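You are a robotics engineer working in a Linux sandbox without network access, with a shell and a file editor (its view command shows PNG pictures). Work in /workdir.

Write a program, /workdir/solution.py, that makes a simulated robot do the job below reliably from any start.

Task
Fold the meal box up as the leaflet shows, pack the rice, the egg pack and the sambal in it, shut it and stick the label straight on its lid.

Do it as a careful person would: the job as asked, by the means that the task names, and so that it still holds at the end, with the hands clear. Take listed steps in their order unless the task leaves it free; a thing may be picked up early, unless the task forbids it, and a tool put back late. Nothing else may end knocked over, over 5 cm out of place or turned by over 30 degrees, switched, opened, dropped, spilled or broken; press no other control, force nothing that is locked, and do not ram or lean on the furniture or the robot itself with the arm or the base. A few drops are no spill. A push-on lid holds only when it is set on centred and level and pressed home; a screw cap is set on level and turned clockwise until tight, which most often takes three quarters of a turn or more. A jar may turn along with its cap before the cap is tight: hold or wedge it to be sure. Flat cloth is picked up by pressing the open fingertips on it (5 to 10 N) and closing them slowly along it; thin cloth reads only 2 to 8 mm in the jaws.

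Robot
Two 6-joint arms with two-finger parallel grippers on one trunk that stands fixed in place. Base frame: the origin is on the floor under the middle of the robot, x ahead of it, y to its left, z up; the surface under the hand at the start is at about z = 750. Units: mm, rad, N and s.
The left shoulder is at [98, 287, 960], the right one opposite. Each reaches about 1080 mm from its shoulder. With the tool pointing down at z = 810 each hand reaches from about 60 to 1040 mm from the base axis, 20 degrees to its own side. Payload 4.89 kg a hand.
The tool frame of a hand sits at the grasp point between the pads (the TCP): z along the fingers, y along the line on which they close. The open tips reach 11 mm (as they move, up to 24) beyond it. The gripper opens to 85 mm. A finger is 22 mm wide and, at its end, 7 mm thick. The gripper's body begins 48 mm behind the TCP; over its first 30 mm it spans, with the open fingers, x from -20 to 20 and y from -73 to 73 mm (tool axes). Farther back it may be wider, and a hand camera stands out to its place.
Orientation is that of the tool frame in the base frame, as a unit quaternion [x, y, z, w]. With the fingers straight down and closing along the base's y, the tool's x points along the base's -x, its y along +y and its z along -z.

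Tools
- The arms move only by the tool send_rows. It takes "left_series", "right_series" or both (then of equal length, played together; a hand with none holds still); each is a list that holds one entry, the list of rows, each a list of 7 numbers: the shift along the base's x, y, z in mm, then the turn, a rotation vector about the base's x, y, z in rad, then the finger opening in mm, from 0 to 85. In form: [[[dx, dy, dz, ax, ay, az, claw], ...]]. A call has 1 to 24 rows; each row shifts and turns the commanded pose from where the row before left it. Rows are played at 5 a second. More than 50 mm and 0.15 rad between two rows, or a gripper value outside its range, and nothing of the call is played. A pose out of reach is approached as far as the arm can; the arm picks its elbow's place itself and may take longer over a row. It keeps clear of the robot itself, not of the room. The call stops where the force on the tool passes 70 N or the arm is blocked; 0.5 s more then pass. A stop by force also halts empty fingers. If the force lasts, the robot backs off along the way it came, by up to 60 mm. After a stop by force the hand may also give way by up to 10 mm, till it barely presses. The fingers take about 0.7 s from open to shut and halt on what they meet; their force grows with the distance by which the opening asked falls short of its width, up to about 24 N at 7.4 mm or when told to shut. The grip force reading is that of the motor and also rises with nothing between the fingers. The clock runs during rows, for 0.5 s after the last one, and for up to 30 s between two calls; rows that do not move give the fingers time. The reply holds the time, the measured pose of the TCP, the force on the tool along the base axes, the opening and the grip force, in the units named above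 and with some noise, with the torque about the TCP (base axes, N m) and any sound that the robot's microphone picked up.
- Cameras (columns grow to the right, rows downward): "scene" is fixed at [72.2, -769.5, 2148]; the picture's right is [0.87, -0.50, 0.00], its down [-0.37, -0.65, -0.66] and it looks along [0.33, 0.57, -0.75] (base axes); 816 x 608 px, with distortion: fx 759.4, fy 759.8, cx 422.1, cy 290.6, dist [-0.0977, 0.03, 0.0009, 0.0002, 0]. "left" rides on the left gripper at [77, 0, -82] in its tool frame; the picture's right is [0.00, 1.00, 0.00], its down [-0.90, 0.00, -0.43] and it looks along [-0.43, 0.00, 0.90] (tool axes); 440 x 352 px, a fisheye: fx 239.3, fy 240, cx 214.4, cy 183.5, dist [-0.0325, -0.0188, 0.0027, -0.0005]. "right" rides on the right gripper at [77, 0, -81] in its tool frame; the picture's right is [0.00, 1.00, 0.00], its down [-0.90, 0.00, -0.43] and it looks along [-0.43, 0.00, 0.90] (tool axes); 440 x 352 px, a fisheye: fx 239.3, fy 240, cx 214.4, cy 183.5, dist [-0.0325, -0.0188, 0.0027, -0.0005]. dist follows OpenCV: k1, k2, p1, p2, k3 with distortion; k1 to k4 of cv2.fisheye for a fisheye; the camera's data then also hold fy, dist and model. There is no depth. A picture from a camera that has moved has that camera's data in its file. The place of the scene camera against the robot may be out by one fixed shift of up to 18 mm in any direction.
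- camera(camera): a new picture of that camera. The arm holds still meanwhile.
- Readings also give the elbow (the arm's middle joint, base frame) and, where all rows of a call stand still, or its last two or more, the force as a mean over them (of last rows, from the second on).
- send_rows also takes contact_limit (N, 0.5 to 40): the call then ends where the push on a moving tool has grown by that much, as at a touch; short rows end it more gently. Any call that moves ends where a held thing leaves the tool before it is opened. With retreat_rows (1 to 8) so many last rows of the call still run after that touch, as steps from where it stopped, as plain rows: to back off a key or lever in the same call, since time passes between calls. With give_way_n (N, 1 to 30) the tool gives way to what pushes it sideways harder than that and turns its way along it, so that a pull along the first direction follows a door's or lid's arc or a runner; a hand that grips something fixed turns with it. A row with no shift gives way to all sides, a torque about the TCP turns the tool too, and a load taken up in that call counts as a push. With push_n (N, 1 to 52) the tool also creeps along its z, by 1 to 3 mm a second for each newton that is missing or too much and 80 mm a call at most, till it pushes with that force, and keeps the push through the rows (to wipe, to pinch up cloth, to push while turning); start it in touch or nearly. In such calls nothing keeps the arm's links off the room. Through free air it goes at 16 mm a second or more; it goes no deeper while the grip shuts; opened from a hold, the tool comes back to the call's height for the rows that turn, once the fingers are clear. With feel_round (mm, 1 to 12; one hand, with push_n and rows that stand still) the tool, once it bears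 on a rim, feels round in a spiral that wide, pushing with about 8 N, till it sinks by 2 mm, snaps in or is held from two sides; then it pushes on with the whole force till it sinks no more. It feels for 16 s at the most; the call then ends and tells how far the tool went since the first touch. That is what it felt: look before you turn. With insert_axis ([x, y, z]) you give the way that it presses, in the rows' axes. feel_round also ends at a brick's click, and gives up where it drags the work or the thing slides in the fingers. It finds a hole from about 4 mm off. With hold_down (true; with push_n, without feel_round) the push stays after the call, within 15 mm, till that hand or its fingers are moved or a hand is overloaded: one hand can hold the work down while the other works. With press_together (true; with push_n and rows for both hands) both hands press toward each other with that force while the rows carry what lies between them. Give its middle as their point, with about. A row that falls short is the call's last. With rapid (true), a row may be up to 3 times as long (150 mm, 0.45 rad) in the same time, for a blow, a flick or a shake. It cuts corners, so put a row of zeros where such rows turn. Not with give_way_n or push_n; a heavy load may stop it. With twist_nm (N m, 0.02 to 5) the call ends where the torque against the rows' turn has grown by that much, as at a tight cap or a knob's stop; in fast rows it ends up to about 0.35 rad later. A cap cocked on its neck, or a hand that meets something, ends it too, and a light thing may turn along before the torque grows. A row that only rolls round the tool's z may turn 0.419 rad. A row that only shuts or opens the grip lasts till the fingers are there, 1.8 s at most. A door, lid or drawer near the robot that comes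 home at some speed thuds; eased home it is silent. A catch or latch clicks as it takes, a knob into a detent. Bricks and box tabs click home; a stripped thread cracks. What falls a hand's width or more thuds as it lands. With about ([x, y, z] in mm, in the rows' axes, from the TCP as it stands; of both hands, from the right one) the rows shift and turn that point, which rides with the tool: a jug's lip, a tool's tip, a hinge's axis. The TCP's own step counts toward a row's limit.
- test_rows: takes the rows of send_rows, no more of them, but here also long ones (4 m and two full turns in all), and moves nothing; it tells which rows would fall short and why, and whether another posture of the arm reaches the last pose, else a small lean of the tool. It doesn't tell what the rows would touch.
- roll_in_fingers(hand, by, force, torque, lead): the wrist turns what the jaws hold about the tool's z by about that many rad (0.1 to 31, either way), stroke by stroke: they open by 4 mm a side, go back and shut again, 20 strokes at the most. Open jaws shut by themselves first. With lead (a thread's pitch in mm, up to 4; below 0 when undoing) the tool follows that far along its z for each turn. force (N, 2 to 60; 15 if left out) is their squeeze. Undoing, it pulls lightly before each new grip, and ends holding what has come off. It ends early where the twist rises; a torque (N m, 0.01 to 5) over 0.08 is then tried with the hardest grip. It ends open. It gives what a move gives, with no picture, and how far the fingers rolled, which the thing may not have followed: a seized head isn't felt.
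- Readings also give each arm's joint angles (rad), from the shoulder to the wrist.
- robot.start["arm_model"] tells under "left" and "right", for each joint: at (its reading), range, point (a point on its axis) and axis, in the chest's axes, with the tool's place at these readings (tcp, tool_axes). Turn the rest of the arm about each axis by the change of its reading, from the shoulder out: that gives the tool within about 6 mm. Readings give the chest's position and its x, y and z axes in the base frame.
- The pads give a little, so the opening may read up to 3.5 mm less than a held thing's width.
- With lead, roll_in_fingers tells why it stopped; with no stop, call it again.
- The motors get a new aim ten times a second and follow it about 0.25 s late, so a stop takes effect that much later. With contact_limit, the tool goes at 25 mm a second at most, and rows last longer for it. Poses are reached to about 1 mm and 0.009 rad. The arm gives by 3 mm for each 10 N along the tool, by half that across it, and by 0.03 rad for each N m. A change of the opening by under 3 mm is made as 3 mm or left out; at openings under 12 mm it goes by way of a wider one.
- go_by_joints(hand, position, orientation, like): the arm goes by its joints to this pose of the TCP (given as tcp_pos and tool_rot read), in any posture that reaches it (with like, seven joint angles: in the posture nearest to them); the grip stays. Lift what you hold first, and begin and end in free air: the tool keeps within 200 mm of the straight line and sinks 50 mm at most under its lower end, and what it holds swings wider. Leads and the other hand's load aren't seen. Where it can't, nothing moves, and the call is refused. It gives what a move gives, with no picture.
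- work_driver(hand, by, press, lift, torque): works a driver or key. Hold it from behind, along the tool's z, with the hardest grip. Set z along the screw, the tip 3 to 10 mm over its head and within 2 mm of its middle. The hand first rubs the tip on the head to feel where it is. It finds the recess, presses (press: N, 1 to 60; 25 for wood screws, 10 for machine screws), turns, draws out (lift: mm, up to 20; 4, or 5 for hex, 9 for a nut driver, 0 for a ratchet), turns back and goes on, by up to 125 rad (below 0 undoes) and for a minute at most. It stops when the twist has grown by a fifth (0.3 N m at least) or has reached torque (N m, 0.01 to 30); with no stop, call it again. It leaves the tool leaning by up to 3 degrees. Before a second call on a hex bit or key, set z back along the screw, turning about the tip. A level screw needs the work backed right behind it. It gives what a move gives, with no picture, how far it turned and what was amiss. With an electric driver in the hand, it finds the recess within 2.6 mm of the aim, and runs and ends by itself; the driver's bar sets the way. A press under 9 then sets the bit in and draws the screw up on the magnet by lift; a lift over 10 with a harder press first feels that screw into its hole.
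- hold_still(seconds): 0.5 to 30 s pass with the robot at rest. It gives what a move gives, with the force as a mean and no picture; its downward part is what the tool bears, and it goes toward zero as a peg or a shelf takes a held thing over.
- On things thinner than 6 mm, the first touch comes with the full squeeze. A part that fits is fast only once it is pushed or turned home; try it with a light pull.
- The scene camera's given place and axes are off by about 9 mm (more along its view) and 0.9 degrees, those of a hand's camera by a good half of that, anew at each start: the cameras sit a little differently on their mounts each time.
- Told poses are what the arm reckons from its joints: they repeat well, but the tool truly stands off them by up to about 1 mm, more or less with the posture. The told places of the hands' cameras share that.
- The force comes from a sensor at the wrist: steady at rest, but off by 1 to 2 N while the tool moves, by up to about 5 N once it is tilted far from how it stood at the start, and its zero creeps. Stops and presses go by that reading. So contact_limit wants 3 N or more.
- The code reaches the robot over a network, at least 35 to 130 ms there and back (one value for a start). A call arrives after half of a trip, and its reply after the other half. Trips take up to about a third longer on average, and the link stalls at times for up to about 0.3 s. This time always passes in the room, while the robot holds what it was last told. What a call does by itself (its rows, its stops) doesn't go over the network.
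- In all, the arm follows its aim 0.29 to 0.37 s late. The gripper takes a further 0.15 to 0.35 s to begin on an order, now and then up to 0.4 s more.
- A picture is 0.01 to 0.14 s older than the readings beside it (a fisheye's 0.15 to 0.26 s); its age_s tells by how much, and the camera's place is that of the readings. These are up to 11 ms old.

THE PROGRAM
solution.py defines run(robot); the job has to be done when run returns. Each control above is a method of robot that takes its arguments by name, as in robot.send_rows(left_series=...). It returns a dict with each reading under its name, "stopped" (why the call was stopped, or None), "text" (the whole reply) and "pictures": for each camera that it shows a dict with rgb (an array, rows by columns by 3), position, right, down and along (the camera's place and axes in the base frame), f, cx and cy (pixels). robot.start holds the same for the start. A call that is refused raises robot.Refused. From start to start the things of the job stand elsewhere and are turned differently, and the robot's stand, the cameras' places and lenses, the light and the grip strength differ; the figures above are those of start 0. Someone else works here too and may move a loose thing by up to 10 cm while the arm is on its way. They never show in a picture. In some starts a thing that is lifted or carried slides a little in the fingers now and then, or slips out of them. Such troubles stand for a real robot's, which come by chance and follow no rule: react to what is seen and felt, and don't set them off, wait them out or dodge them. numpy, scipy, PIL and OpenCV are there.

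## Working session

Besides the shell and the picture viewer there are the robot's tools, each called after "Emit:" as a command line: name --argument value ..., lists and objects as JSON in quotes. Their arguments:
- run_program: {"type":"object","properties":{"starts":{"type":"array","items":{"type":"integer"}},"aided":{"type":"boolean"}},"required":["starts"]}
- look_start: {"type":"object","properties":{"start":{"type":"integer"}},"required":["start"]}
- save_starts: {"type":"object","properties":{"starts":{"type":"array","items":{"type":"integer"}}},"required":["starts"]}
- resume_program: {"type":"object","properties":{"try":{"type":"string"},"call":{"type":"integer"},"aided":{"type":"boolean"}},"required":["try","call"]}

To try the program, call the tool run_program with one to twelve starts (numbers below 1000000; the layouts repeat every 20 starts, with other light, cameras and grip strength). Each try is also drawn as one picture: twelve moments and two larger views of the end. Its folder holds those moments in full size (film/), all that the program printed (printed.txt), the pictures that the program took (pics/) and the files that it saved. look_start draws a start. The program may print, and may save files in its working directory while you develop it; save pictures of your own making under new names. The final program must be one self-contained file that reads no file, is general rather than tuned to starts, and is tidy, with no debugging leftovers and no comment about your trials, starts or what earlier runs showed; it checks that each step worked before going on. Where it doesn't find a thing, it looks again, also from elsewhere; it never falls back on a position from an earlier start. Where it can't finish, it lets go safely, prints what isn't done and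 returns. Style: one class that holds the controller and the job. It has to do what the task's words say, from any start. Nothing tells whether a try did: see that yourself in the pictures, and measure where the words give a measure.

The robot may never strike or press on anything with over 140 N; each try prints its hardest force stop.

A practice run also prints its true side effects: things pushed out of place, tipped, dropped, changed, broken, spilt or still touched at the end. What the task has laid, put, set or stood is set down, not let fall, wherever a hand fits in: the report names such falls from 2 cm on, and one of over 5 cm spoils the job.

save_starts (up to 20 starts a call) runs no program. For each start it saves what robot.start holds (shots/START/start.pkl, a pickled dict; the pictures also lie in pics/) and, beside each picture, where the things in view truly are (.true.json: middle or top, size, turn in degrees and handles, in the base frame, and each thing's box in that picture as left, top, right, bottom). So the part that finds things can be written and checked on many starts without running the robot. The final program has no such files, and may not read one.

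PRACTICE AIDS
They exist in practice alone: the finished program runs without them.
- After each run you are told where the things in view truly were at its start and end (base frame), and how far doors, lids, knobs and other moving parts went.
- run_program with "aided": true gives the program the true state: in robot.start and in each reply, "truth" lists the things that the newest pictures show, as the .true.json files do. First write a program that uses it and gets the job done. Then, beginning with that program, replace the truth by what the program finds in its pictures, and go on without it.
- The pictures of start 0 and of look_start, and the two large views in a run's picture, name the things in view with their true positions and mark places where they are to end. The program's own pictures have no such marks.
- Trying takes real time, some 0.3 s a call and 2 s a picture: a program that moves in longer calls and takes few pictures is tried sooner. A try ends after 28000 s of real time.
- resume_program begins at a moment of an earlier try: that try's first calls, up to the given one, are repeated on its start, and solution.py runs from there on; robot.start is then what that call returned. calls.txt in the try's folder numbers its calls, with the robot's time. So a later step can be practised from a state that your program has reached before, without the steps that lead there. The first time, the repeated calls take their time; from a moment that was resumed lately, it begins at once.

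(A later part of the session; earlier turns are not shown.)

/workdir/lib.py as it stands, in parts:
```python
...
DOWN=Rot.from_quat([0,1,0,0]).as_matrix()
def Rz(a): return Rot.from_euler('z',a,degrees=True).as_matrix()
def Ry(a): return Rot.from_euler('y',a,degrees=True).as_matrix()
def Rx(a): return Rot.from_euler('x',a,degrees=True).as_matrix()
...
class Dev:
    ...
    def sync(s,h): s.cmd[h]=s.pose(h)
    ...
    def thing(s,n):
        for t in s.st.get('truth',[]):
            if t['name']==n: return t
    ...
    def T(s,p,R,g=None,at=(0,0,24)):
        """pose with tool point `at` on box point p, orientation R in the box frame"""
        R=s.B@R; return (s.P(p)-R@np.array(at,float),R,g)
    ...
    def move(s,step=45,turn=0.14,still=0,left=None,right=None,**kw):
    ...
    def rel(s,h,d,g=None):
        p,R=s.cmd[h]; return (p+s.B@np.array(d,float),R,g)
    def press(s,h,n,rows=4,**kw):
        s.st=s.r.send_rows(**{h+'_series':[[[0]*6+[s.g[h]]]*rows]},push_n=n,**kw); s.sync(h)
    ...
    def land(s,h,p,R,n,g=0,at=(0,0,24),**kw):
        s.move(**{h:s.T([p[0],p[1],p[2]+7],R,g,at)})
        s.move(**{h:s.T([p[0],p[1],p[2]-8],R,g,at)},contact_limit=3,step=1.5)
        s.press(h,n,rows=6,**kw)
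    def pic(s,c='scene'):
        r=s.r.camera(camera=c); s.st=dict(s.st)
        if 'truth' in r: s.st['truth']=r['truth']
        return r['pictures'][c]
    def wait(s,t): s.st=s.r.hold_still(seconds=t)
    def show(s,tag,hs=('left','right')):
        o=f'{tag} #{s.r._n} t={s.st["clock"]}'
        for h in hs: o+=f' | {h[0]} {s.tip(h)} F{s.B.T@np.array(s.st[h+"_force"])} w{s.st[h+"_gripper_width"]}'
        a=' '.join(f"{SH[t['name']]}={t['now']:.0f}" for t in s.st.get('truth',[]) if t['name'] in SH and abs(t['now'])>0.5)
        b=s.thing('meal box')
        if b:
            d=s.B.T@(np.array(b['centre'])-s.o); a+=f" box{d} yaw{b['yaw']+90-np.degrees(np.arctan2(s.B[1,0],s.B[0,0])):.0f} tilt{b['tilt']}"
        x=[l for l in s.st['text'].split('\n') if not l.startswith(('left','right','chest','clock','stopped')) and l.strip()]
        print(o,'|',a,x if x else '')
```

Emit:
resume_program --try "008_start0" --call 10 --aided true

```text
start 0: the program ran to its end; ended at 97 s after 27 calls; force stops 0; side effects: meal is still touched; picture: runs/010_start0/film.png
truly, at the start (base frame, mm): meal box middle [505.0, 119.0, 751.0], turned -92.0 degrees; rice middle [712.0, 333.0, 768.0], turned 15.0 degrees; meal box inside top [509.0, 119.0, 753.0], turned -92.0 degrees; egg pack middle [690.0, 415.0, 768.0], turned 15.0 degrees; sambal middle [670.0, 493.0, 767.0], turned 15.0 degrees; label middle [673.0, -202.0, 825.0], turned -94.0 degrees; meal box right back ear middle [596.0, -6.0, 751.0], turned to 0.0 degrees (shut 90.0, open 0.0); meal box right outer wall middle [500.0, -16.0, 751.0], turned to -0.0 degrees (shut 90.0, open 0.0); meal box right wall top middle [499.0, -56.0, 751.0], turned to 0.0 degrees (shut 90.0, open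 0.0); meal box right inner wall middle [498.0, -95.0, 751.0], turned to 0.0 degrees (shut 90.0, open 0.0); meal board middle [689.0, 420.0, 765.0], turned 15.0 degrees; meal box right lid wing middle [693.0, -2.0, 751.0], turned to 0.0 degrees (shut 90.0, open 0.0); meal box left inner wall middle [512.0, 333.0, 751.0], turned to 0.0 degrees (shut 90.0, open 0.0); meal box back wall middle [602.0, 116.0, 751.0], turned to -0.0 degrees (shut 90.0, open 0.0); meal box right front ear middle [405.0, 0.0, 751.0], turned to -0.0 degrees (shut 90.0, open 0.0); meal box left wall top middle [511.0, 294.0, 751.0], turned to 0.0 degrees (shut 90.0, open 0.0)
truly, at the end (base frame, mm): meal box middle [508.0, 112.0, 751.0], turned -92.0 degrees; rice middle [712.0, 333.0, 768.0], turned 15.0 degrees; meal box inside top [512.0, 112.0, 753.0], turned -92.0 degrees; egg pack middle [690.0, 415.0, 768.0], turned 15.0 degrees; label middle [673.0, -202.0, 825.0], turned -94.0 degrees; meal box back wall middle [605.0, 109.0, 751.0], turned to 0.0 degrees (shut 90.0, open 0.0); meal box front wall middle [412.0, 116.0, 752.0], turned to 1.1 degrees (shut 90.0, open 0.0); meal box right front ear middle [409.0, -7.0, 752.0], turned to -0.0 degrees (shut 90.0, open 0.0); meal box left back ear middle [608.0, 231.0, 752.0], turned to 0.0 degrees (shut 90.0, open 0.0); meal box left outer wall middle [513.0, 247.0, 752.0], turned to 0.0 degrees (shut 90.0, open 0.0); meal box right back ear middle [600.0, -13.0, 752.0], turned to 0.0 degrees (shut 90.0, open 0.0); meal box right outer wall middle [504.0, -23.0, 752.0], turned to 0.0 degrees (shut 90.0, open 0.0); meal box lid middle [701.0, 106.0, 751.0], turned to -0.0 degrees (shut 90.0, open 0.0); meal box left front ear middle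 [417.0, 238.0, 752.0], turned to -0.0 degrees (shut 90.0, open 0.0); meal box left wall top middle [514.0, 287.0, 752.0], turned to -0.0 degrees (shut 90.0, open 0.0); meal box right wall top middle [502.0, -63.0, 752.0], turned to -0.0 degrees (shut 90.0, open 0.0)
truly, parts that move: meal box right back ear turns from 90 (shut) to 0 (open) degrees: 0 at the start, 0 to 0 on the way, 0 at the end; meal box right outer wall turns from 90 (shut) to 0 (open) degrees: -0 at the start, -0 to -0 on the way, 0 at the end; meal box right wall top turns from 90 (shut) to 0 (open) degrees: 0 at the start, 0 to 0 on the way, -0 at the end; meal box right inner wall turns from 90 (shut) to 0 (open) degrees: 0 at the start, 0 to 0 on the way, 0 at the end; meal box right lid wing turns from 90 (shut) to 0 (open) degrees: 0 at the start, 0 to 0 on the way, 0 at the end; meal box left inner wall turns from 90 (shut) to 0 (open) degrees: 0 at the start, 0 to 0 on the way, 0 at the end; meal box back wall turns from 90 (shut) to 0 (open) degrees: -0 at the start, -0 to -0 on the way, 0 at the end; meal box right front ear turns from 90 (shut) to 0 (open) degrees: -0 at the start, -0 to -0 on the way, -0 at the end
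[-13.7  -1.9  -0.9] w0.0 | F=4 box[ 2.  -0.9  1. ] yaw0 tilt0 
arc #5 t=24.2 | r [-134.2  -21.1    9.3] F[-14.1  -1.7  -0.3] w0.0 | F=7 box[ 3.  -0.9  1. ] yaw0 tilt0 
arc #6 t=25.6 | r [-133.7  -21.    12.5] F[-14.5  -1.8  -0.3] w0.0 | F=10 box[ 3.  -0.9  1. ] yaw0 tilt0 
arc #7 t=26.9 | r [-132.7  -21.2   16.4] F[-14.4  -2.5   0.1] w0.0 | F=13 box[ 3.  -0.9  1. ] yaw0 tilt0 
arc #8 t=28.2 | r [-131.5  -20.9   20.9] F[-13.   -1.3  -0.4] w0.0 | F=17 box[ 3.  -0.9  1. ] yaw0 tilt0 
away #9 t=29.3 | r [-130.9  -19.9   23.1] F[ 0.4  0.6 -0.2] w0.0 | F=1 box[ 3.  -0.9  1. ] yaw0 tilt0 
away #10 t=30.5 | r [-134.7  -20.3   23. ] F[ 0.5  0.5 -0.4] w0.0 | F=1 box[ 3.  -0.9  1. ] yaw0 tilt0 
away #11 t=31.6 | r [-138.7  -19.7   22.4] F[0.6 0.4 0. ] w0.0 | F=1 box[ 3.  -0.9  1. ] yaw0 tilt0 
away #12 t=32.7 | r [-142.8  -20.    23.1] F[0.5 0.5 0. ] w0.0 | F=1 box[ 3.  -0.9  1. ] yaw0 tilt0 
away #13 t=34.1 | r [-163.2  -20.    32.8] F[ 0.7  0.2 -0.6] w0.0 | F=1 box[ 3.  -0.9  1. ] yaw0 tilt0 
[[-0.  -0.8  0.6]
 [-1.   0.   0. ]
 [-0.  -0.6 -0.8]]
under #15 t=37.5 | r [-130.4  -25.1    8.2] F[-0.5  0.1 -1.5] w0.0 | F=1 box[ 3.  -0.9  1. ] yaw0 tilt0 
top 45 #16 t=40.1 | r [-108.   -25.4   37.7] F[-0.7  0.3 -1.8] w0.0 | F=1 box[ 3.  -0.9  1. ] yaw0 tilt0 
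back #17 t=42.6 | r [-122.3  -25.4   11.1] F[-0.7  0.4 -0.9] w0.0 | F=1 box[ 3.  -0.9  1. ] yaw0 tilt0 
top 70 #18 t=46.1 | r [-87.2 -25.   51.5] F[-0.9  0.7 -1.4] w0.0 | F=1 box[ 3.  -0.9  1. ] yaw0 tilt0 
back #19 t=49.2 | r [-119.   -25.2   20.9] F[-0.4  0.5 -1.1] w0.0 | F=1 box[ 3.  -0.9  1. ] yaw0 tilt0 
top 90 #20 t=53.2 | r [-67.5 -25.2  55.2] F[-0.9  0.4 -1.2] w0.0 | F=1 box[ 3.  -0.9  1. ] yaw0 tilt0 
back #21 t=56.3 | r [-107.7  -25.2   37.5] F[-0.3  0.5 -1.4] w0.0 | F=1 box[ 3.  -0.9  1. ] yaw0 tilt0 
top 105 #22 t=60.0 | r [-52.2 -25.   54.1] F[-0.5  0.5 -1.5] w0.0 | F=1 box[ 3.  -0.9  1. ] yaw0 tilt0 
back #23 t=63.2 | r [-96.4 -25.5  47.3] F[-0.5  0.4 -1.5] w0.0 | F=1 box[ 3.1 -1.9  1. ] yaw0 tilt0 
top 120 #24 t=66.9 | r [-37.9 -25.7  48.5] F[-1.1  0.4 -1.2] w0.0 | F=1 box[ 3.1 -1.9  1. ] yaw0 tilt0 
back #25 t=70.0 | r [-82.2 -25.1  52.9] F[-0.1  0.6 -1.4] w0.0 | F=1 box[ 3.1 -1.9  1. ] yaw0 tilt0 
top 135 #26 t=73.8 | r [-26.4 -25.2  39.3] F[-1.2  0.5 -1.2] w0.0 | F=1 box[ 2.1 -1.9  1. ] yaw0 tilt0 
back #27 t=76.9 | r [-67.3 -25.1  55.5] F[-0.7  0.6 -1.5] w0.0 | F=1 box[ 2.1 -1.9  1. ] yaw0 tilt0 
later #28 t=97.4 | r [-67.3 -25.2  55.5] F[-0.5  0.6 -1.5] w0.0 | F=1 box[ 2.1 -1.9  1. ] yaw0 tilt0
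```

```bash
cd /workdir; cat > solution.py <<'E'
import sys; sys.path.insert(0,'/workdir')
from lib import *
def run(robot):
    d=Dev(robot); H=('right',)
    ax=[float(x) for x in d.B@[1,0,0]]
    d.press('right',18,rows=8,insert_axis=ax); d.show('push')
    kw=dict(push_n=18,insert_axis=ax)
    d.move(right=[d.rel('right',[73*(1-np.cos(t)),0,73*np.sin(t)]) for t in np.radians(np.arange(3,43,3))],**kw); d.show(f'arc',H)
    d.move(right=d.rel('right',[-45,0,0]),step=8,still=2); d.sync('right'); d.show('away',H)
    R=Ry(-35)@Rz(90)@DOWN
    def at(a,r=58): 
        t=np.radians(a); return d.T([-60.5-r*np.cos(t)-1.3*np.sin(t),-25,1.3+r*np.sin(t)-1.3*np.cos(t)],R,0,at=(0,-7,24))
    d.move(right=d.T([-150,-25,12],R,0,at=(0,-7,24)))
    d.move(right=d.T([-125,-25,12],R,0,at=(0,-7,24)),step=5); d.show('under',H)
    last=15
    for top in (45,70,90,105,120,135):
        d.move(right=[at(a) for a in np.arange(last,top+1,5)],still=2); d.show(f'top {top}',H)
        d.move(right=[at(a) for a in np.arange(top,max(top-46,14),-5)],still=2); d.show(f'back',H)
        last=max(top-45,15)
    d.wait(20); d.show('later',H)
E
```

```text
(no output)
```

Emit:
resume_program --try "008_start0" --call 10 --aided true

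```text
start 0: the program ran to its end; ended at 87 s after 18 calls; force stops 1, the hardest at 70 N; side effects: meal is still touched; picture: runs/011_start0/film.png
truly, at the start (base frame, mm): meal box middle [505.0, 119.0, 751.0], turned -92.0 degrees; rice middle [712.0, 333.0, 768.0], turned 15.0 degrees; meal box inside top [509.0, 119.0, 753.0], turned -92.0 degrees; egg pack middle [690.0, 415.0, 768.0], turned 15.0 degrees; sambal middle [670.0, 493.0, 767.0], turned 15.0 degrees; label middle [673.0, -202.0, 825.0], turned -94.0 degrees; meal box right back ear middle [596.0, -6.0, 751.0], turned to 0.0 degrees (shut 90.0, open 0.0); meal box right outer wall middle [500.0, -16.0, 751.0], turned to -0.0 degrees (shut 90.0, open 0.0); meal box right wall top middle [499.0, -56.0, 751.0], turned to 0.0 degrees (shut 90.0, open 0.0); meal box right inner wall middle [498.0, -95.0, 751.0], turned to 0.0 degrees (shut 90.0, open 0.0); meal board middle [689.0, 420.0, 765.0], turned 15.0 degrees; meal box right lid wing middle [693.0, -2.0, 751.0], turned to 0.0 degrees (shut 90.0, open 0.0); meal box left inner wall middle [512.0, 333.0, 751.0], turned to 0.0 degrees (shut 90.0, open 0.0); meal box back wall middle [602.0, 116.0, 751.0], turned to -0.0 degrees (shut 90.0, open 0.0); meal box right front ear middle [405.0, 0.0, 751.0], turned to -0.0 degrees (shut 90.0, open 0.0); meal box left wall top middle [511.0, 294.0, 751.0], turned to 0.0 degrees (shut 90.0, open 0.0)
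truly, at the end (base frame, mm): meal box middle [512.0, 112.0, 751.0], turned -92.0 degrees; rice middle [712.0, 333.0, 768.0], turned 15.0 degrees; meal box inside top [516.0, 112.0, 753.0], turned -92.0 degrees; egg pack middle [690.0, 415.0, 768.0], turned 15.0 degrees; label middle [673.0, -202.0, 825.0], turned -94.0 degrees; meal box back wall middle [609.0, 108.0, 752.0], turned to 0.0 degrees (shut 90.0, open 0.0); meal box front wall middle [415.0, 115.0, 752.0], turned to 0.8 degrees (shut 90.0, open 0.0); meal box right front ear middle [412.0, -7.0, 752.0], turned to 0.0 degrees (shut 90.0, open 0.0); meal box left back ear middle [612.0, 230.0, 752.0], turned to 0.0 degrees (shut 90.0, open 0.0); meal box left outer wall middle [517.0, 247.0, 752.0], turned to 0.1 degrees (shut 90.0, open 0.0); meal box right back ear middle [603.0, -14.0, 752.0], turned to 0.2 degrees (shut 90.0, open 0.0); meal box right outer wall middle [507.0, -23.0, 752.0], turned to 0.0 degrees (shut 90.0, open 0.0); meal box lid middle [704.0, 105.0, 752.0], turned to -0.0 degrees (shut 90.0, open 0.0); meal box left front ear middle [421.0, 237.0, 752.0], turned to -0.0 degrees (shut 90.0, open 0.0); meal box left wall top middle [518.0, 287.0, 752.0], turned to -0.0 degrees (shut 90.0, open 0.0); meal box right wall top middle [506.0, -63.0, 752.0], turned to -0.0 degrees (shut 90.0, open 0.0)
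truly, parts that move: meal box right back ear turns from 90 (shut) to 0 (open) degrees: 0 at the start, 0 to 0.2 on the way, 0.2 at the end; meal box right outer wall turns from 90 (shut) to 0 (open) degrees: -0 at the start, -0 to 0.1 on the way, 0 at the end; meal box right wall top turns from 90 (shut) to 0 (open) degrees: 0 at the start, -0.1 to 0 on the way, -0 at the end; meal box right inner wall turns from 90 (shut) to 0 (open) degrees: 0 at the start, 0 to 0 on the way, 0 at the end; meal box right lid wing turns from 90 (shut) to 0 (open) degrees: 0 at the start, 0 to 0 on the way, 0 at the end; meal box left inner wall turns from 90 (shut) to 0 (open) degrees: 0 at the start, 0 to 0 on the way, 0 at the end; meal box back wall turns from 90 (shut) to 0 (open) degrees: -0 at the start, -0 to 0.1 on the way, 0 at the end; meal box right front ear turns from 90 (shut) to 0 (open) degrees: -0 at the start, -0 to 0.1 on the way, 0 at the end
  6.9] w0.0 |  box[1. 0. 1.] yaw0 tilt0 
   stopped: stopped in row 3 (left hand): the force on the tool passed its limit at 70 N (the readings are from after the stop); the commanded pose is now the measured one
arc #3 t=21.4 | r [-134.4  -21.2    0. ] F[-0.2  0.1  0.5] w0.0 | F=1 box[ 6.  -0.8  1. ] yaw0 tilt0 ['stops so far: 1, the hardest at 70 N']
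away #4 t=23.7 | r [-179.8  -20.7    0.2] F[-0.   0.3  0.3] w0.0 | F=1 box[ 6.1 -1.8  1. ] yaw0 tilt0 ['stops so far: 1, the hardest at 70 N']
under #6 t=27.1 | r [-130.8  -25.1    7.8] F[-0.8  0.2 -1.6] w0.0 | F=1 box[ 6.1 -1.8  1. ] yaw0 tilt0 ['stops so far: 1, the hardest at 70 N']
top 45 #7 t=29.7 | r [-108.4  -25.7   37.5] F[-0.8  0.9 -1.5] w0.0 | F=1 box[ 6.1 -1.8  1. ] yaw0 tilt0 ['stops so far: 1, the hardest at 70 N']
back #8 t=32.2 | r [-122.6  -25.3   11. ] F[-0.5  0.5 -1.1] w0.0 | F=1 box[ 6.1 -1.8  1. ] yaw0 tilt0 ['stops so far: 1, the hardest at 70 N']
top 70 #9 t=35.8 | r [-87.6 -25.1  51.5] F[-0.8  0.4 -1.3] w0.0 | F=1 box[ 6.1 -1.8  1. ] yaw0 tilt0 ['stops so far: 1, the hardest at 70 N']
back #10 t=38.9 | r [-119.6  -25.1   20.9] F[-0.   0.6 -1.1] w0.0 | F=1 box[ 6.1 -1.8  1. ] yaw0 tilt0 ['stops so far: 1, the hardest at 70 N']
top 90 #11 t=42.8 | r [-67.7 -25.5  55.3] F[-0.9  0.4 -1.6] w0.0 | F=1 box[ 6.1 -1.8  1. ] yaw0 tilt0 ['stops so far: 1, the hardest at 70 N']
back #12 t=46.0 | r [-108.5  -25.2   37.8] F[-0.7  0.1 -0.9] w0.0 | F=1 box[ 6.1 -1.8  1. ] yaw0 tilt0 ['stops so far: 1, the hardest at 70 N']
top 105 #13 t=49.7 | r [-53.5 -25.6  53.3] F[-0.7 -0.  -2. ] w0.0 | F=1 box[ 6.1 -1.8  1. ] yaw0 tilt0 ['stops so far: 1, the hardest at 70 N']
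back #14 t=52.8 | r [-96.4 -25.1  46.7] F[-0.4  0.4 -1.6] w0.0 | F=1 box[ 6.1 -1.8  1. ] yaw0 tilt0 ['stops so far: 1, the hardest at 70 N']
top 120 #15 t=56.5 | r [-38.5 -26.1  48.4] F[-1.2  0.2 -1.3] w0.0 | F=1 box[ 6.1 -1.8  1. ] yaw0 tilt0 ['stops so far: 1, the hardest at 70 N']
back #16 t=59.7 | r [-82.6 -25.   53.1] F[-0.3  0.4 -1.5] w0.0 | F=1 box[ 6.1 -1.8  1. ] yaw0 tilt0 ['stops so far: 1, the hardest at 70 N']
top 135 #17 t=63.4 | r [-26.3 -25.1  39.5] F[-1.2  0.5 -1.3] w0.0 | F=1 box[ 6.1 -1.8  1. ] yaw0 tilt0 ['stops so far: 1, the hardest at 70 N']
back #18 t=66.7 | r [-67.7 -25.5  55.3] F[-0.5  0.1 -1.4] w0.0 | F=1 box[ 6.1 -1.8  1. ] yaw0 tilt0 ['stops so far: 1, the hardest at 70 N']
later #19 t=87.3 | r [-67.7 -25.5  55.3] F[-0.6  0.4 -1.3] w0.0 | F=1 box[ 6.1 -1.8  1. ] yaw0 tilt0 ['stops so far: 1, the hardest at 70 N']
```

```bash
cd /workdir; python3 - <<'E'
s=open('lib.py').read()
s=s.replace("s.press(h,n,rows=6,**kw)","s.press(h,n,rows=7,insert_axis=[0,0,-1],**kw)")
s=s.replace("'clock','stopped'))","'clock','stopped','stops so'))")
open('lib.py','w').write(s)
E
cat > solution.py <<'E'
import sys; sys.path.insert(0,'/workdir')
from lib import *
def run(robot):
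    d=Dev(robot); H=('right',)
    RL=Rx(-35)@DOWN; R=Rz(90)@DOWN
    d.move(left=d.T([35,-20,60],RL,0),right=d.T([-144,-25,100],R,0),still=2)
    d.land('left',[35,-20,5],RL,30); d.show('hold')
    d.pic('right')
    d.land('right',[-144,-25,0],R,2); d.show('land')
    ax=[float(x) for x in d.B@[1,0,0]]
    d.press('right',13,rows=10,insert_axis=ax); d.show('push')
    kw=dict(push_n=13,insert_axis=ax)
    d.move(right=[d.rel('right',[73*(1-np.cos(t)),0,73*np.sin(t)]) for t in np.radians(np.arange(3,43,3))],**kw); d.show(f'arc')
    d.move(right=d.rel('right',[-45,0,0]),step=8,still=2); d.sync('right'); d.show('away',H)
    if d.thing('meal box front wall')['now']<12: return
    R=Ry(-35)@Rz(90)@DOWN
    def at(a,r=58): 
        t=np.radians(a); return d.T([-60.5-r*np.cos(t)-1.3*np.sin(t),-25,1.3+r*np.sin(t)-1.3*np.cos(t)],R,0,at=(0,-7,24))
    d.move(right=d.T([-150,-25,12],R,0,at=(0,-7,24)))
    d.move(right=d.T([-125,-25,12],R,0,at=(0,-7,24)),step=5); d.show('under',H)
    last=15
    for top in (45,70,90,105,120,135):
        d.move(right=[at(a) for a in np.arange(last,top+1,5)],still=2); d.show(f'top {top}',H)
        d.move(right=[at(a) for a in np.arange(top,max(top-46,14),-5)],still=2); d.show(f'back',H)
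        last=max(top-45,15)
    d.wait(20); d.show('later',H)
E
```

```text
(no output)
```

Emit:
run_program --starts '[0]' --aided true

```text
start 0: the program ran to its end; ended at 23 s after 11 calls; force stops 0; side effects: meal is still touched; picture: runs/012_start0/film.png
truly, at the start (base frame, mm): meal box middle [505.0, 119.0, 751.0], turned -92.0 degrees; rice middle [712.0, 333.0, 768.0], turned 15.0 degrees; meal box inside top [509.0, 119.0, 753.0], turned -92.0 degrees; egg pack middle [690.0, 415.0, 768.0], turned 15.0 degrees; sambal middle [670.0, 493.0, 767.0], turned 15.0 degrees; label middle [673.0, -202.0, 825.0], turned -94.0 degrees; meal box right back ear middle [596.0, -6.0, 751.0], turned to 0.0 degrees (shut 90.0, open 0.0); meal box right outer wall middle [500.0, -16.0, 751.0], turned to -0.0 degrees (shut 90.0, open 0.0); meal box right wall top middle [499.0, -56.0, 751.0], turned to 0.0 degrees (shut 90.0, open 0.0); meal box right inner wall middle [498.0, -95.0, 751.0], turned to 0.0 degrees (shut 90.0, open 0.0); meal board middle [689.0, 420.0, 765.0], turned 15.0 degrees; meal box right lid wing middle [693.0, -2.0, 751.0], turned to 0.0 degrees (shut 90.0, open 0.0); meal box left inner wall middle [512.0, 333.0, 751.0], turned to 0.0 degrees (shut 90.0, open 0.0); meal box back wall middle [602.0, 116.0, 751.0], turned to -0.0 degrees (shut 90.0, open 0.0); meal box right front ear middle [405.0, 0.0, 751.0], turned to -0.0 degrees (shut 90.0, open 0.0); meal box left wall top middle [511.0, 294.0, 751.0], turned to 0.0 degrees (shut 90.0, open 0.0)
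truly, at the end (base frame, mm): meal box middle [520.0, 118.0, 751.0], turned -92.0 degrees; rice middle [712.0, 333.0, 768.0], turned 15.0 degrees; meal box inside top [524.0, 118.0, 753.0], turned -92.0 degrees; egg pack middle [690.0, 415.0, 768.0], turned 15.0 degrees; sambal middle [670.0, 493.0, 767.0], turned 15.0 degrees; label middle [673.0, -202.0, 825.0], turned -94.0 degrees; meal box back wall middle [617.0, 115.0, 751.0], turned to 0.0 degrees (shut 90.0, open 0.0); meal box front wall middle [423.0, 121.0, 754.0], turned to 4.3 degrees (shut 90.0, open 0.0); meal box right outer wall middle [516.0, -17.0, 752.0], turned to 0.1 degrees (shut 90.0, open 0.0); meal box right front ear middle [421.0, -1.0, 754.0], turned to -0.0 degrees (shut 90.0, open 0.0); meal box right back ear middle [612.0, -7.0, 752.0], turned to 0.0 degrees (shut 90.0, open 0.0); meal box left outer wall middle [524.0, 253.0, 752.0], turned to 0.1 degrees (shut 90.0, open 0.0); meal box left back ear middle [619.0, 237.0, 752.0], turned to 0.0 degrees (shut 90.0, open 0.0); meal box right wall top middle [515.0, -57.0, 752.0], turned to 0.0 degrees (shut 90.0, open 0.0); meal box lid middle [712.0, 112.0, 752.0], turned to 0.0 degrees (shut 90.0, open 0.0); meal box left front ear middle [428.0, 243.0, 754.0], turned to -0.0 degrees (shut 90.0, open 0.0)
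truly, parts that move: meal box right back ear turns from 90 (shut) to 0 (open) degrees: 0 at the start, 0 to 0 on the way, 0 at the end; meal box right outer wall turns from 90 (shut) to 0 (open) degrees: -0 at the start, -0 to 0.1 on the way, 0.1 at the end; meal box right wall top turns from 90 (shut) to 0 (open) degrees: 0 at the start, 0 to 0 on the way, 0 at the end; meal box right inner wall turns from 90 (shut) to 0 (open) degrees: 0 at the start, 0 to 0 on the way, 0 at the end; meal box right lid wing turns from 90 (shut) to 0 (open) degrees: 0 at the start, 0 to 0 on the way, 0 at the end; meal box left inner wall turns from 90 (shut) to 0 (open) degrees: 0 at the start, 0 to 0 on the way, 0 at the end; meal box back wall turns from 90 (shut) to 0 (open) degrees: -0 at the start, -0 to -0 on the way, 0 at the end; meal box right front ear turns from 90 (shut) to 0 (open) degrees: -0 at the start, -0 to -0 on the way, -0 at the end
hold #5 t=8.6 | l [ 34.4 -20.6   3.8] F[-7.5 -0.2 32.1] w0.0 | r [-145.1  -25.   100. ] F[ 0.2  0.2 -0.1] w0.0 |  box[0. 0. 1.] yaw0 tilt0 
land #9 t=14.1 | l [ 34.5 -20.8   5. ] F[-1.4 -0.2  5. ] w0.0 | r [-145.   -25.    -0.2] F[-1.6  0.4  2.3] w0.0 |  box[0. 0. 1.] yaw0 tilt0 
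push #10 t=16.8 | l [ 35.5 -20.3   4.9] F[0.9 0.2 6.7] w0.0 | r [-132.   -25.1   -0.2] F[-6.2  1.1  4.4] w0.0 |  box[ 7.  -0.8  1. ] yaw0 tilt0 
arc #11 t=20.4 | l [ 35.5 -20.1   4.8] F[0.9 0.6 7.3] w0.0 | r [-107.   -24.7   47.9] F[-0.3  0.5 -0.4] w0.0 | F=4 box[15.  -0.5  1. ] yaw0 tilt0 
away #12 t=22.7 | r [-151.7  -24.7   48. ] F[0.3 0.1 0. ] w0.0 | F=4 box[15.  -0.5  1. ] yaw0 tilt0
```

```bash
cd /workdir; sed -i "s/d.land('left',\[35,-20,5\],RL,30)/d.land('left',[35,-20,5],RL,30,hold_down=True)/" solution.py
```

```text
(no output)
```

Emit:
run_program --starts '[0]' --aided true

```text
start 0: the program ran to its end; ended at 20 s after 11 calls; force stops 1, the hardest at 70 N; side effects: meal is still touched; picture: runs/013_start0/film.png
truly, at the start (base frame, mm): meal box middle [505.0, 119.0, 751.0], turned -92.0 degrees; rice middle [712.0, 333.0, 768.0], turned 15.0 degrees; meal box inside top [509.0, 119.0, 753.0], turned -92.0 degrees; egg pack middle [690.0, 415.0, 768.0], turned 15.0 degrees; sambal middle [670.0, 493.0, 767.0], turned 15.0 degrees; label middle [673.0, -202.0, 825.0], turned -94.0 degrees; meal box right back ear middle [596.0, -6.0, 751.0], turned to 0.0 degrees (shut 90.0, open 0.0); meal box right outer wall middle [500.0, -16.0, 751.0], turned to -0.0 degrees (shut 90.0, open 0.0); meal box right wall top middle [499.0, -56.0, 751.0], turned to 0.0 degrees (shut 90.0, open 0.0); meal box right inner wall middle [498.0, -95.0, 751.0], turned to 0.0 degrees (shut 90.0, open 0.0); meal board middle [689.0, 420.0, 765.0], turned 15.0 degrees; meal box right lid wing middle [693.0, -2.0, 751.0], turned to 0.0 degrees (shut 90.0, open 0.0); meal box left inner wall middle [512.0, 333.0, 751.0], turned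 to 0.0 degrees (shut 90.0, open 0.0); meal box back wall middle [602.0, 116.0, 751.0], turned to -0.0 degrees (shut 90.0, open 0.0); meal box right front ear middle [405.0, 0.0, 751.0], turned to -0.0 degrees (shut 90.0, open 0.0); meal box left wall top middle [511.0, 294.0, 751.0], turned to 0.0 degrees (shut 90.0, open 0.0)
truly, at the end (base frame, mm): meal box middle [509.0, 118.0, 751.0], turned -92.0 degrees; rice middle [712.0, 333.0, 768.0], turned 15.0 degrees; meal box inside top [513.0, 118.0, 753.0], turned -92.0 degrees; egg pack middle [690.0, 415.0, 768.0], turned 15.0 degrees; sambal middle [670.0, 493.0, 767.0], turned 15.0 degrees; label middle [673.0, -202.0, 825.0], turned -94.0 degrees; meal box back wall middle [606.0, 116.0, 752.0], turned to 0.1 degrees (shut 90.0, open 0.0); meal box front wall middle [412.0, 121.0, 752.0], turned to 0.9 degrees (shut 90.0, open 0.0); meal box right back ear middle [601.0, -6.0, 752.0], turned to 0.2 degrees (shut 90.0, open 0.0); meal box right front ear middle [410.0, -1.0, 752.0], turned to 0.1 degrees (shut 90.0, open 0.0); meal box right outer wall middle [505.0, -16.0, 752.0], turned to 0.1 degrees (shut 90.0, open 0.0); meal box left back ear middle [608.0, 238.0, 752.0], turned to 0.0 degrees (shut 90.0, open 0.0); meal box left outer wall middle [513.0, 253.0, 752.0], turned to 0.2 degrees (shut 90.0, open 0.0); meal box lid middle [701.0, 113.0, 752.0], turned to -0.1 degrees (shut 90.0, open 0.0); meal box left front ear middle [417.0, 243.0, 752.0], turned to 0.0 degrees (shut 90.0, open 0.0); meal box right wall top middle [504.0, -56.0, 752.0], turned to -0.0 degrees (shut 90.0, open 0.0)
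truly, parts that move: meal box right back ear turns from 90 (shut) to 0 (open) degrees: 0 at the start, 0 to 0.2 on the way, 0.2 at the end; meal box right outer wall turns from 90 (shut) to 0 (open) degrees: -0 at the start, -0 to 0.1 on the way, 0.1 at the end; meal box right wall top turns from 90 (shut) to 0 (open) degrees: 0 at the start, 0 to 0 on the way, -0 at the end; meal box right inner wall turns from 90 (shut) to 0 (open) degrees: 0 at the start, 0 to 0 on the way, 0 at the end; meal box right lid wing turns from 90 (shut) to 0 (open) degrees: 0 at the start, 0 to 0 on the way, 0 at the end; meal box left inner wall turns from 90 (shut) to 0 (open) degrees: 0 at the start, 0 to 0 on the way, 0 at the end; meal box back wall turns from 90 (shut) to 0 (open) degrees: -0 at the start, -0 to 0.1 on the way, 0.1 at the end; meal box right front ear turns from 90 (shut) to 0 (open) degrees: -0 at the start, -0 to 0.1 on the way, 0.1 at the end
hold #5 t=8.6 | l [ 34.4 -20.6   3.8] F[-7.1 -0.1 29.3] w0.0 | r [-145.1  -25.   100. ] F[0.2 0.5 0.2] w0.0 |  box[0. 0. 1.] yaw0 tilt0 
land #9 t=14.1 | l [ 34.4 -20.6   3.8] F[-6.7 -0.2 29.2] w0.0 | r [-144.9  -25.1   -0.1] F[1.1 0.4 2.2] w0.0 |  box[0. 0. 1.] yaw0 tilt0 
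push #10 t=16.8 | l [ 35.9 -20.7   3.9] F[-3.7 -0.6 31. ] w0.0 | r [-136.8  -25.2   -0.1] F[-11.4   1.2   4.6] w0.0 |  box[1. 0. 1.] yaw0 tilt0 
   stopped: stopped in row 2 (left hand): the force on the tool passed its limit at 70 N (the readings are from after the stop); the commanded pose is now the measured one
arc #11 t=17.8 | l [ 36.9 -20.6   5.2] F[-1.5 -0.8  5.4] w0.0 | r [-136.1  -25.3    0.1] F[-0.2  0.8  0.1] w0.0 | F=1 box[ 4.  -0.9  1. ] yaw0 tilt0 
away #12 t=20.1 | r [-181.   -24.8   -0.3] F[ 0.3  0.5 -0.3] w0.0 | F=1 box[ 4.  -0.9  1. ] yaw0 tilt0
```

```bash
cd /workdir; cat runs/013_start0/calls.txt; cat > solution.py <<'E'
import sys; sys.path.insert(0,'/workdir')
from lib import *
def run(robot):
    d=Dev(robot); H=('right',)
    d.show('start')
    d.move(right=[d.rel('right',[75*(1-np.cos(t)),0,73*np.sin(t)]) for t in np.radians(np.arange(3,22,3))],still=1); d.show(f'arc')
    t0=np.radians(21)
    d.move(right=[d.rel('right',[75*(np.cos(t0)-np.cos(t)),0,73*(np.sin(t)-np.sin(t0))]) for t in np.radians(np.arange(24,43,3))],still=1); d.show(f'arc')
    d.move(right=d.rel('right',[-45,0,0]),step=8,still=2); d.sync('right'); d.show('away')
    if d.thing('meal box front wall')['now']<12: return
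    R=Ry(-35)@Rz(90)@DOWN
    def at(a,r=58): 
        t=np.radians(a); return d.T([-60.5-r*np.cos(t)-1.3*np.sin(t),-25,1.3+r*np.sin(t)-1.3*np.cos(t)],R,0,at=(0,-7,24))
    d.move(right=d.T([-150,-25,12],R,0,at=(0,-7,24)))
    d.move(right=d.T([-125,-25,12],R,0,at=(0,-7,24)),step=5); d.show('under',H)
    last=15
    for top in (45,70,90,105,120,135):
        d.move(right=[at(a) for a in np.arange(last,top+1,5)],still=2); d.show(f'top {top}',H)
        d.move(right=[at(a) for a in np.arange(top,max(top-46,14),-5)],still=2); d.show(f'back',H)
        last=max(top-45,15)
    d.wait(20); d.show('later')
E
```

```text
1 3.3 s send_rows
2 4.5 s send_rows
3 6.4 s send_rows
4 8.6 s send_rows
5 8.6 s camera
6 10.0 s send_rows
7 12.0 s send_rows
8 14.1 s send_rows
9 16.8 s send_rows
10 17.8 s send_rows
11 20.1 s send_rows
```

Emit:
resume_program --try "013_start0" --call 9 --aided true

```text
start 0: the program ran to its end; ended at 87 s after 18 calls; force stops 0; side effects: meal is still touched; meal front is still touched; picture: runs/014_start0/film.png
truly, at the start (base frame, mm): meal box middle [505.0, 119.0, 751.0], turned -92.0 degrees; rice middle [712.0, 333.0, 768.0], turned 15.0 degrees; meal box inside top [509.0, 119.0, 753.0], turned -92.0 degrees; egg pack middle [690.0, 415.0, 768.0], turned 15.0 degrees; sambal middle [670.0, 493.0, 767.0], turned 15.0 degrees; label middle [673.0, -202.0, 825.0], turned -94.0 degrees; meal box right back ear middle [596.0, -6.0, 751.0], turned to 0.0 degrees (shut 90.0, open 0.0); meal box right outer wall middle [500.0, -16.0, 751.0], turned to -0.0 degrees (shut 90.0, open 0.0); meal box right wall top middle [499.0, -56.0, 751.0], turned to 0.0 degrees (shut 90.0, open 0.0); meal box right inner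 wall middle [498.0, -95.0, 751.0], turned to 0.0 degrees (shut 90.0, open 0.0); meal board middle [689.0, 420.0, 765.0], turned 15.0 degrees; meal box right lid wing middle [693.0, -2.0, 751.0], turned to 0.0 degrees (shut 90.0, open 0.0); meal box left inner wall middle [512.0, 333.0, 751.0], turned to 0.0 degrees (shut 90.0, open 0.0); meal box back wall middle [602.0, 116.0, 751.0], turned to -0.0 degrees (shut 90.0, open 0.0); meal box right front ear middle [405.0, 0.0, 751.0], turned to -0.0 degrees (shut 90.0, open 0.0); meal box left wall top middle [511.0, 294.0, 751.0], turned to 0.0 degrees (shut 90.0, open 0.0)
truly, at the end (base frame, mm): meal box middle [510.0, 119.0, 751.0], turned -92.0 degrees; rice middle [712.0, 333.0, 768.0], turned 15.0 degrees; meal box inside top [514.0, 119.0, 753.0], turned -92.0 degrees; egg pack middle [690.0, 415.0, 768.0], turned 15.0 degrees; sambal middle [670.0, 493.0, 767.0], turned 15.0 degrees; label middle [673.0, -202.0, 825.0], turned -94.0 degrees; meal box front wall middle [447.0, 121.0, 788.0], turned to 85.7 degrees (shut 90.0, open 0.0); meal box back wall middle [608.0, 116.0, 751.0], turned to 0.0 degrees (shut 90.0, open 0.0); meal box right front ear middle [444.0, -2.0, 787.0], turned to 0.1 degrees (shut 90.0, open 0.0); meal box right back ear middle [602.0, -6.0, 752.0], turned to 0.2 degrees (shut 90.0, open 0.0); meal box right outer wall middle [506.0, -16.0, 752.0], turned to 0.1 degrees (shut 90.0, open 0.0); meal box left back ear middle [610.0, 238.0, 752.0], turned to 0.1 degrees (shut 90.0, open 0.0); meal box left outer wall middle [514.0, 254.0, 752.0], turned to 0.3 degrees (shut 90.0, open 0.0); meal box left front ear middle [451.0, 243.0, 787.0], turned to -0.0 degrees (shut 90.0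, open 0.0); meal box lid middle [703.0, 113.0, 752.0], turned to -0.0 degrees (shut 90.0, open 0.0); meal box right wall top middle [505.0, -56.0, 752.0], turned to -0.1 degrees (shut 90.0, open 0.0)
truly, parts that move: meal box right back ear turns from 90 (shut) to 0 (open) degrees: 0 at the start, 0 to 0.2 on the way, 0.2 at the end; meal box right outer wall turns from 90 (shut) to 0 (open) degrees: -0 at the start, -0 to 0.1 on the way, 0.1 at the end; meal box right wall top turns from 90 (shut) to 0 (open) degrees: 0 at the start, -0.1 to 0 on the way, -0.1 at the end; meal box right inner wall turns from 90 (shut) to 0 (open) degrees: 0 at the start, 0 to 0 on the way, 0 at the end; meal box right lid wing turns from 90 (shut) to 0 (open) degrees: 0 at the start, 0 to 0 on the way, 0 at the end; meal box left inner wall turns from 90 (shut) to 0 (open) degrees: 0 at the start, 0 to 0 on the way, 0 at the end; meal box back wall turns from 90 (shut) to 0 (open) degrees: -0 at the start, -0 to -0 on the way, 0 at the end; meal box right front ear turns from 90 (shut) to 0 (open) degrees: -0 at the start, -0 to 0.1 on the way, 0.1 at the end
start #1 t=16.8 | l [ 34.6 -20.5   4. ] F[-3.7 -0.6 31. ] w0.0 | r [-137.9  -25.2   -0.1] F[-11.4   1.2   4.6] w0.0 |  box[0. 0. 1.] yaw0 tilt0 
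arc #2 t=19.2 | l [ 35.8 -20.6   4. ] F[-1.1 -0.4 30.5] w0.0 | r [-132.6  -25.5   23.8] F[-10.   -1.1  -0.3] w0.0 | F=19 box[1. 0. 1.] yaw0 tilt0 
arc #3 t=21.5 | l [ 35.9 -20.6   4. ] F[-0.9 -0.4 30.3] w0.0 | r [-118.1  -25.3   48.4] F[-9.  -1.8  2.9] w0.0 | F=42 box[1. 0. 1.] yaw0 tilt0 
away #4 t=23.8 | l [ 35.9 -20.6   4. ] F[-1.3 -0.6 30.7] w0.0 | r [-159.4  -24.7   47.8] F[0.3 0.4 0.2] w0.0 | F=16 box[2.  0.1 1. ] yaw0 tilt0 
under #6 t=27.4 | r [-133.8  -25.     9.2] F[-11.8   0.3   1.1] w0.0 | F=17 box[2.  0.1 1. ] yaw0 tilt0 
top 45 #7 t=29.9 | r [-109.   -25.6   37.7] F[-4.7  0.3 -2.2] w0.0 | F=48 box[5.  0.2 1. ] yaw0 tilt0 
back #8 t=32.5 | r [-122.2  -25.2   11.5] F[-0.9  0.4 -1.8] w0.0 | F=26 box[5.  0.2 1. ] yaw0 tilt0 
top 70 #9 t=36.0 | r [-87.4 -24.8  51.3] F[-3.2  1.4 -3.5] w0.0 | F=68 box[5.  0.2 1. ] yaw0 tilt0 
back #10 t=39.1 | r [-119.3  -25.5   21.4] F[-0.7  0.8 -1.3] w0.0 | F=33 box[5.  0.2 1. ] yaw0 tilt0 
top 90 #11 t=43.1 | r [-67.4 -25.1  56.9] F[-3.8  0.2 -0.9] w0.0 | F=85 box[5.  0.2 1. ] yaw0 tilt0 
back #12 t=46.2 | r [-107.9  -25.3   37.8] F[-0.7  0.2 -1.5] w0.0 | F=49 box[5.  0.2 1. ] yaw0 tilt0 
top 105 #13 t=50.0 | r [-52.6 -25.2  55.8] F[-3.4  0.9  0.1] w0.0 | F=98 box[5.  0.2 1. ] yaw0 tilt0 
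back #14 t=53.1 | r [-96.1 -25.1  47.3] F[-0.8  0.8 -1.3] w0.0 | F=61 box[5.  0.2 1. ] yaw0 tilt0 
top 120 #15 t=56.8 | r [-39.4 -25.4  49.2] F[-3.6  0.1  0.3] w0.0 | F=113 box[5.  0.2 1. ] yaw0 tilt0 
back #16 t=60.0 | r [-82.6 -25.6  53.4] F[-1.3  0.9 -1.8] w0.0 | F=72 box[4.  0.1 1. ] yaw0 tilt0 
top 135 #17 t=63.7 | r [-26.3 -25.4  40.8] F[-2.9  2.1  1.1] w0.0 | F=129 box[4.  0.1 1. ] yaw0 tilt0 
back #18 t=66.8 | r [-67.2 -24.8  55.5] F[-1.2  0.4 -1.8] w0.0 | F=86 box[4.  0.1 1. ] yaw0 tilt0 
later #19 t=87.4 | l [ 36.9 -19.7   4. ] F[ 2.   0.3 30.2] w0.0 | r [-67.3 -24.9  55.6] F[-1.6  0.3 -1.5] w0.0 | F=86 box[4.  0.1 1. ] yaw0 tilt0
```

```bash
cd /workdir; cat runs/014_start0/calls.txt | sed -n 10,18p; cat > solution.py <<'E'
import sys; sys.path.insert(0,'/workdir')
from lib import *
def run(robot):
    d=Dev(robot); H=('right',)
    def F(): return d.thing('meal box front wall')['now']
    R=Ry(-35)@Rz(90)@DOWN
    def at(a,r=58): 
        t=np.radians(a); return d.T([-60.5-r*np.cos(t)-1.3*np.sin(t),-25,1.3+r*np.sin(t)-1.3*np.cos(t)],R,0,at=(0,-7,24))
    last=15
    d.move(right=at(15))
    for top,hold in ((70,0),(95,0),(95,0),(95,15),(120,0),(135,0),(145,0),(155,0),(155,15)):
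        d.move(right=[at(a) for a in np.arange(last,top+1,5)],still=2); a0=F(); f=d.B.T@np.array(d.st['right_force'])
        if hold: d.wait(hold); print('   held',F(),d.B.T@np.array(d.st['right_force']))
        last=max(top-75,15)
        d.move(right=[at(a) for a in np.arange(top,last-1,-10)]+[at(last)],still=2); a1=F()
        d.wait(8)
        print('top',a0,f,'rest',a1,F(),'finger',last)
    d.show('end')
E
```

```text
10 19.2 s send_rows
11 21.5 s send_rows
12 23.8 s send_rows
13 25.6 s send_rows
14 27.4 s send_rows
15 29.9 s send_rows
16 32.5 s send_rows
17 36.0 s send_rows
18 39.1 s send_rows
```

Emit:
resume_program --try "014_start0" --call 16 --aided true

```text
start 0: the program ran to its end; ended at 208 s after 30 calls; force stops 0; side effects: meal is still touched; picture: runs/015_start0/film.png
truly, at the start (base frame, mm): meal box middle [505.0, 119.0, 751.0], turned -92.0 degrees; rice middle [712.0, 333.0, 768.0], turned 15.0 degrees; meal box inside top [509.0, 119.0, 753.0], turned -92.0 degrees; egg pack middle [690.0, 415.0, 768.0], turned 15.0 degrees; sambal middle [670.0, 493.0, 767.0], turned 15.0 degrees; label middle [673.0, -202.0, 825.0], turned -94.0 degrees; meal box right back ear middle [596.0, -6.0, 751.0], turned to 0.0 degrees (shut 90.0, open 0.0); meal box right outer wall middle [500.0, -16.0, 751.0], turned to -0.0 degrees (shut 90.0, open 0.0); meal box right wall top middle [499.0, -56.0, 751.0], turned to 0.0 degrees (shut 90.0, open 0.0); meal box right inner wall middle [498.0, -95.0, 751.0], turned to 0.0 degrees (shut 90.0, open 0.0); meal board middle [689.0, 420.0, 765.0], turned 15.0 degrees; meal box right lid wing middle [693.0, -2.0, 751.0], turned to 0.0 degrees (shut 90.0, open 0.0); meal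 box left inner wall middle [512.0, 333.0, 751.0], turned to 0.0 degrees (shut 90.0, open 0.0); meal box back wall middle [602.0, 116.0, 751.0], turned to -0.0 degrees (shut 90.0, open 0.0); meal box right front ear middle [405.0, 0.0, 751.0], turned to -0.0 degrees (shut 90.0, open 0.0); meal box left wall top middle [511.0, 294.0, 751.0], turned to 0.0 degrees (shut 90.0, open 0.0)
truly, at the end (base frame, mm): meal box middle [510.0, 119.0, 751.0], turned -92.0 degrees; rice middle [712.0, 333.0, 768.0], turned 15.0 degrees; meal box inside top [514.0, 119.0, 753.0], turned -92.0 degrees; egg pack middle [690.0, 415.0, 768.0], turned 15.0 degrees; sambal middle [670.0, 493.0, 767.0], turned 15.0 degrees; label middle [673.0, -202.0, 825.0], turned -94.0 degrees; meal box front wall middle [451.0, 120.0, 788.0], turned to 91.0 degrees (shut 90.0, open 0.0); meal box back wall middle [607.0, 116.0, 751.0], turned to 0.0 degrees (shut 90.0, open 0.0); meal box right front ear middle [435.0, 1.0, 787.0], turned to -26.4 degrees (shut 90.0, open 0.0); meal box right back ear middle [602.0, -6.0, 752.0], turned to 0.2 degrees (shut 90.0, open 0.0); meal box right outer wall middle [506.0, -16.0, 752.0], turned to 0.1 degrees (shut 90.0, open 0.0); meal box left back ear middle [609.0, 238.0, 752.0], turned to 0.1 degrees (shut 90.0, open 0.0); meal box left outer wall middle [514.0, 254.0, 752.0], turned to 0.1 degrees (shut 90.0, open 0.0); meal box left front ear middle [442.0, 240.0, 787.0], turned to -26.4 degrees (shut 90.0, open 0.0); meal box lid middle [703.0, 113.0, 752.0], turned to -0.0 degrees (shut 90.0, open 0.0); meal box right wall top middle [505.0, -56.0, 752.0], turned to -0.1 degrees (shut 90.0, open 0.0)
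truly, parts that move: meal box right back ear turns from 90 (shut) to 0 (open) degrees: 0 at the start, 0 to 0.2 on the way, 0.2 at the end; meal box right outer wall turns from 90 (shut) to 0 (open) degrees: -0 at the start, -0 to 0.1 on the way, 0.1 at the end; meal box right wall top turns from 90 (shut) to 0 (open) degrees: 0 at the start, -0.1 to 0 on the way, -0.1 at the end; meal box right inner wall turns from 90 (shut) to 0 (open) degrees: 0 at the start, 0 to 0 on the way, 0 at the end; meal box right lid wing turns from 90 (shut) to 0 (open) degrees: 0 at the start, 0 to 0 on the way, 0 at the end; meal box left inner wall turns from 90 (shut) to 0 (open) degrees: 0 at the start, 0 to 0 on the way, 0 at the end; meal box back wall turns from 90 (shut) to 0 (open) degrees: -0 at the start, -0 to -0 on the way, 0 at the end; meal box right front ear turns from 90 (shut) to 0 (open) degrees: -0 at the start, -49.2 to 0.1 on the way, -26.4 at the end
top 72.0 [-3.1  0.6 -3.5] rest 34.6 34.6 finger 15
top 93.6 [-3.7  0.4 -3.4] rest 46.7 46.7 finger 20
top 93.4 [-3.4  1.1 -2.9] rest 49.5 49.5 finger 20
   held 93.2 [-2.5  1.4 -1.4]
top 93.1 [-3.5  1.4 -2.1] rest 53.6 53.6 finger 20
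top 118.1 [-3.3  2.   0.8] rest 61.5 61.5 finger 45
top 134.0 [-3.5  0.4  0.1] rest 70.3 70.3 finger 60
top 141.4 [-7.3 -1.3  5.2] rest 76.9 76.9 finger 70
top 148.4 [-10.5  -3.2  13.3] rest 82.4 82.4 finger 80
   held 152.4 [-7.1 -1.2  6.7]
top 149.9 [-9.6 -1.9 11.1] rest 91.0 91.0 finger 80
end #31 t=208.4 | l [ 31.5 -20.2   3.9] F[ 0.9 -0.6 30.4] w0.0 | r [-78.5 -26.6  53.7] F[-0.8  0.2 -1.3] w0.0 | F=91 Rfe=-26 Lfe=-26 box[-1. -0.  1.] yaw0 tilt0
```

```bash
cd /workdir; cat > solution.py <<'E'
import sys; sys.path.insert(0,'/workdir')
from lib import *
def run(robot):
    d=Dev(robot); H=('right',)
    def F(): return d.thing('meal box front wall')['now']
    R=Ry(-35)@Rz(90)@DOWN
    def at(a,r=58): 
        t=np.radians(a); return d.T([-60.5-r*np.cos(t)-1.3*np.sin(t),-25,1.3+r*np.sin(t)-1.3*np.cos(t)],R,0,at=(0,-7,24))
    last=15
    d.move(right=at(15))
    for top,hold in ((130,0),(130,2),(130,5),(130,10),(130,30),(130,30),(130,60),(130,120)):
        d.move(right=[at(a) for a in np.arange(last,top+1,10)]+[at(top)],still=2); a0=F(); f=d.B.T@np.array(d.st['right_force'])
        h=hold
        while h>0: d.wait(min(h,30)); h-=30
        f1=d.B.T@np.array(d.st['right_force'])
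        last=50
        d.move(right=[at(a) for a in np.arange(top,last-1,-10)]+[at(last)],still=2); a1=F()
        d.wait(3)
        print('top',a0,f,'held',hold,f1,'rest',a1,F(),'finger',last,d.thing('meal box right front ear')['now'])
    d.wait(30); d.wait(30)
    d.show('end'); print(time.time()-d.t0)
E
```

```text
(no output)
```

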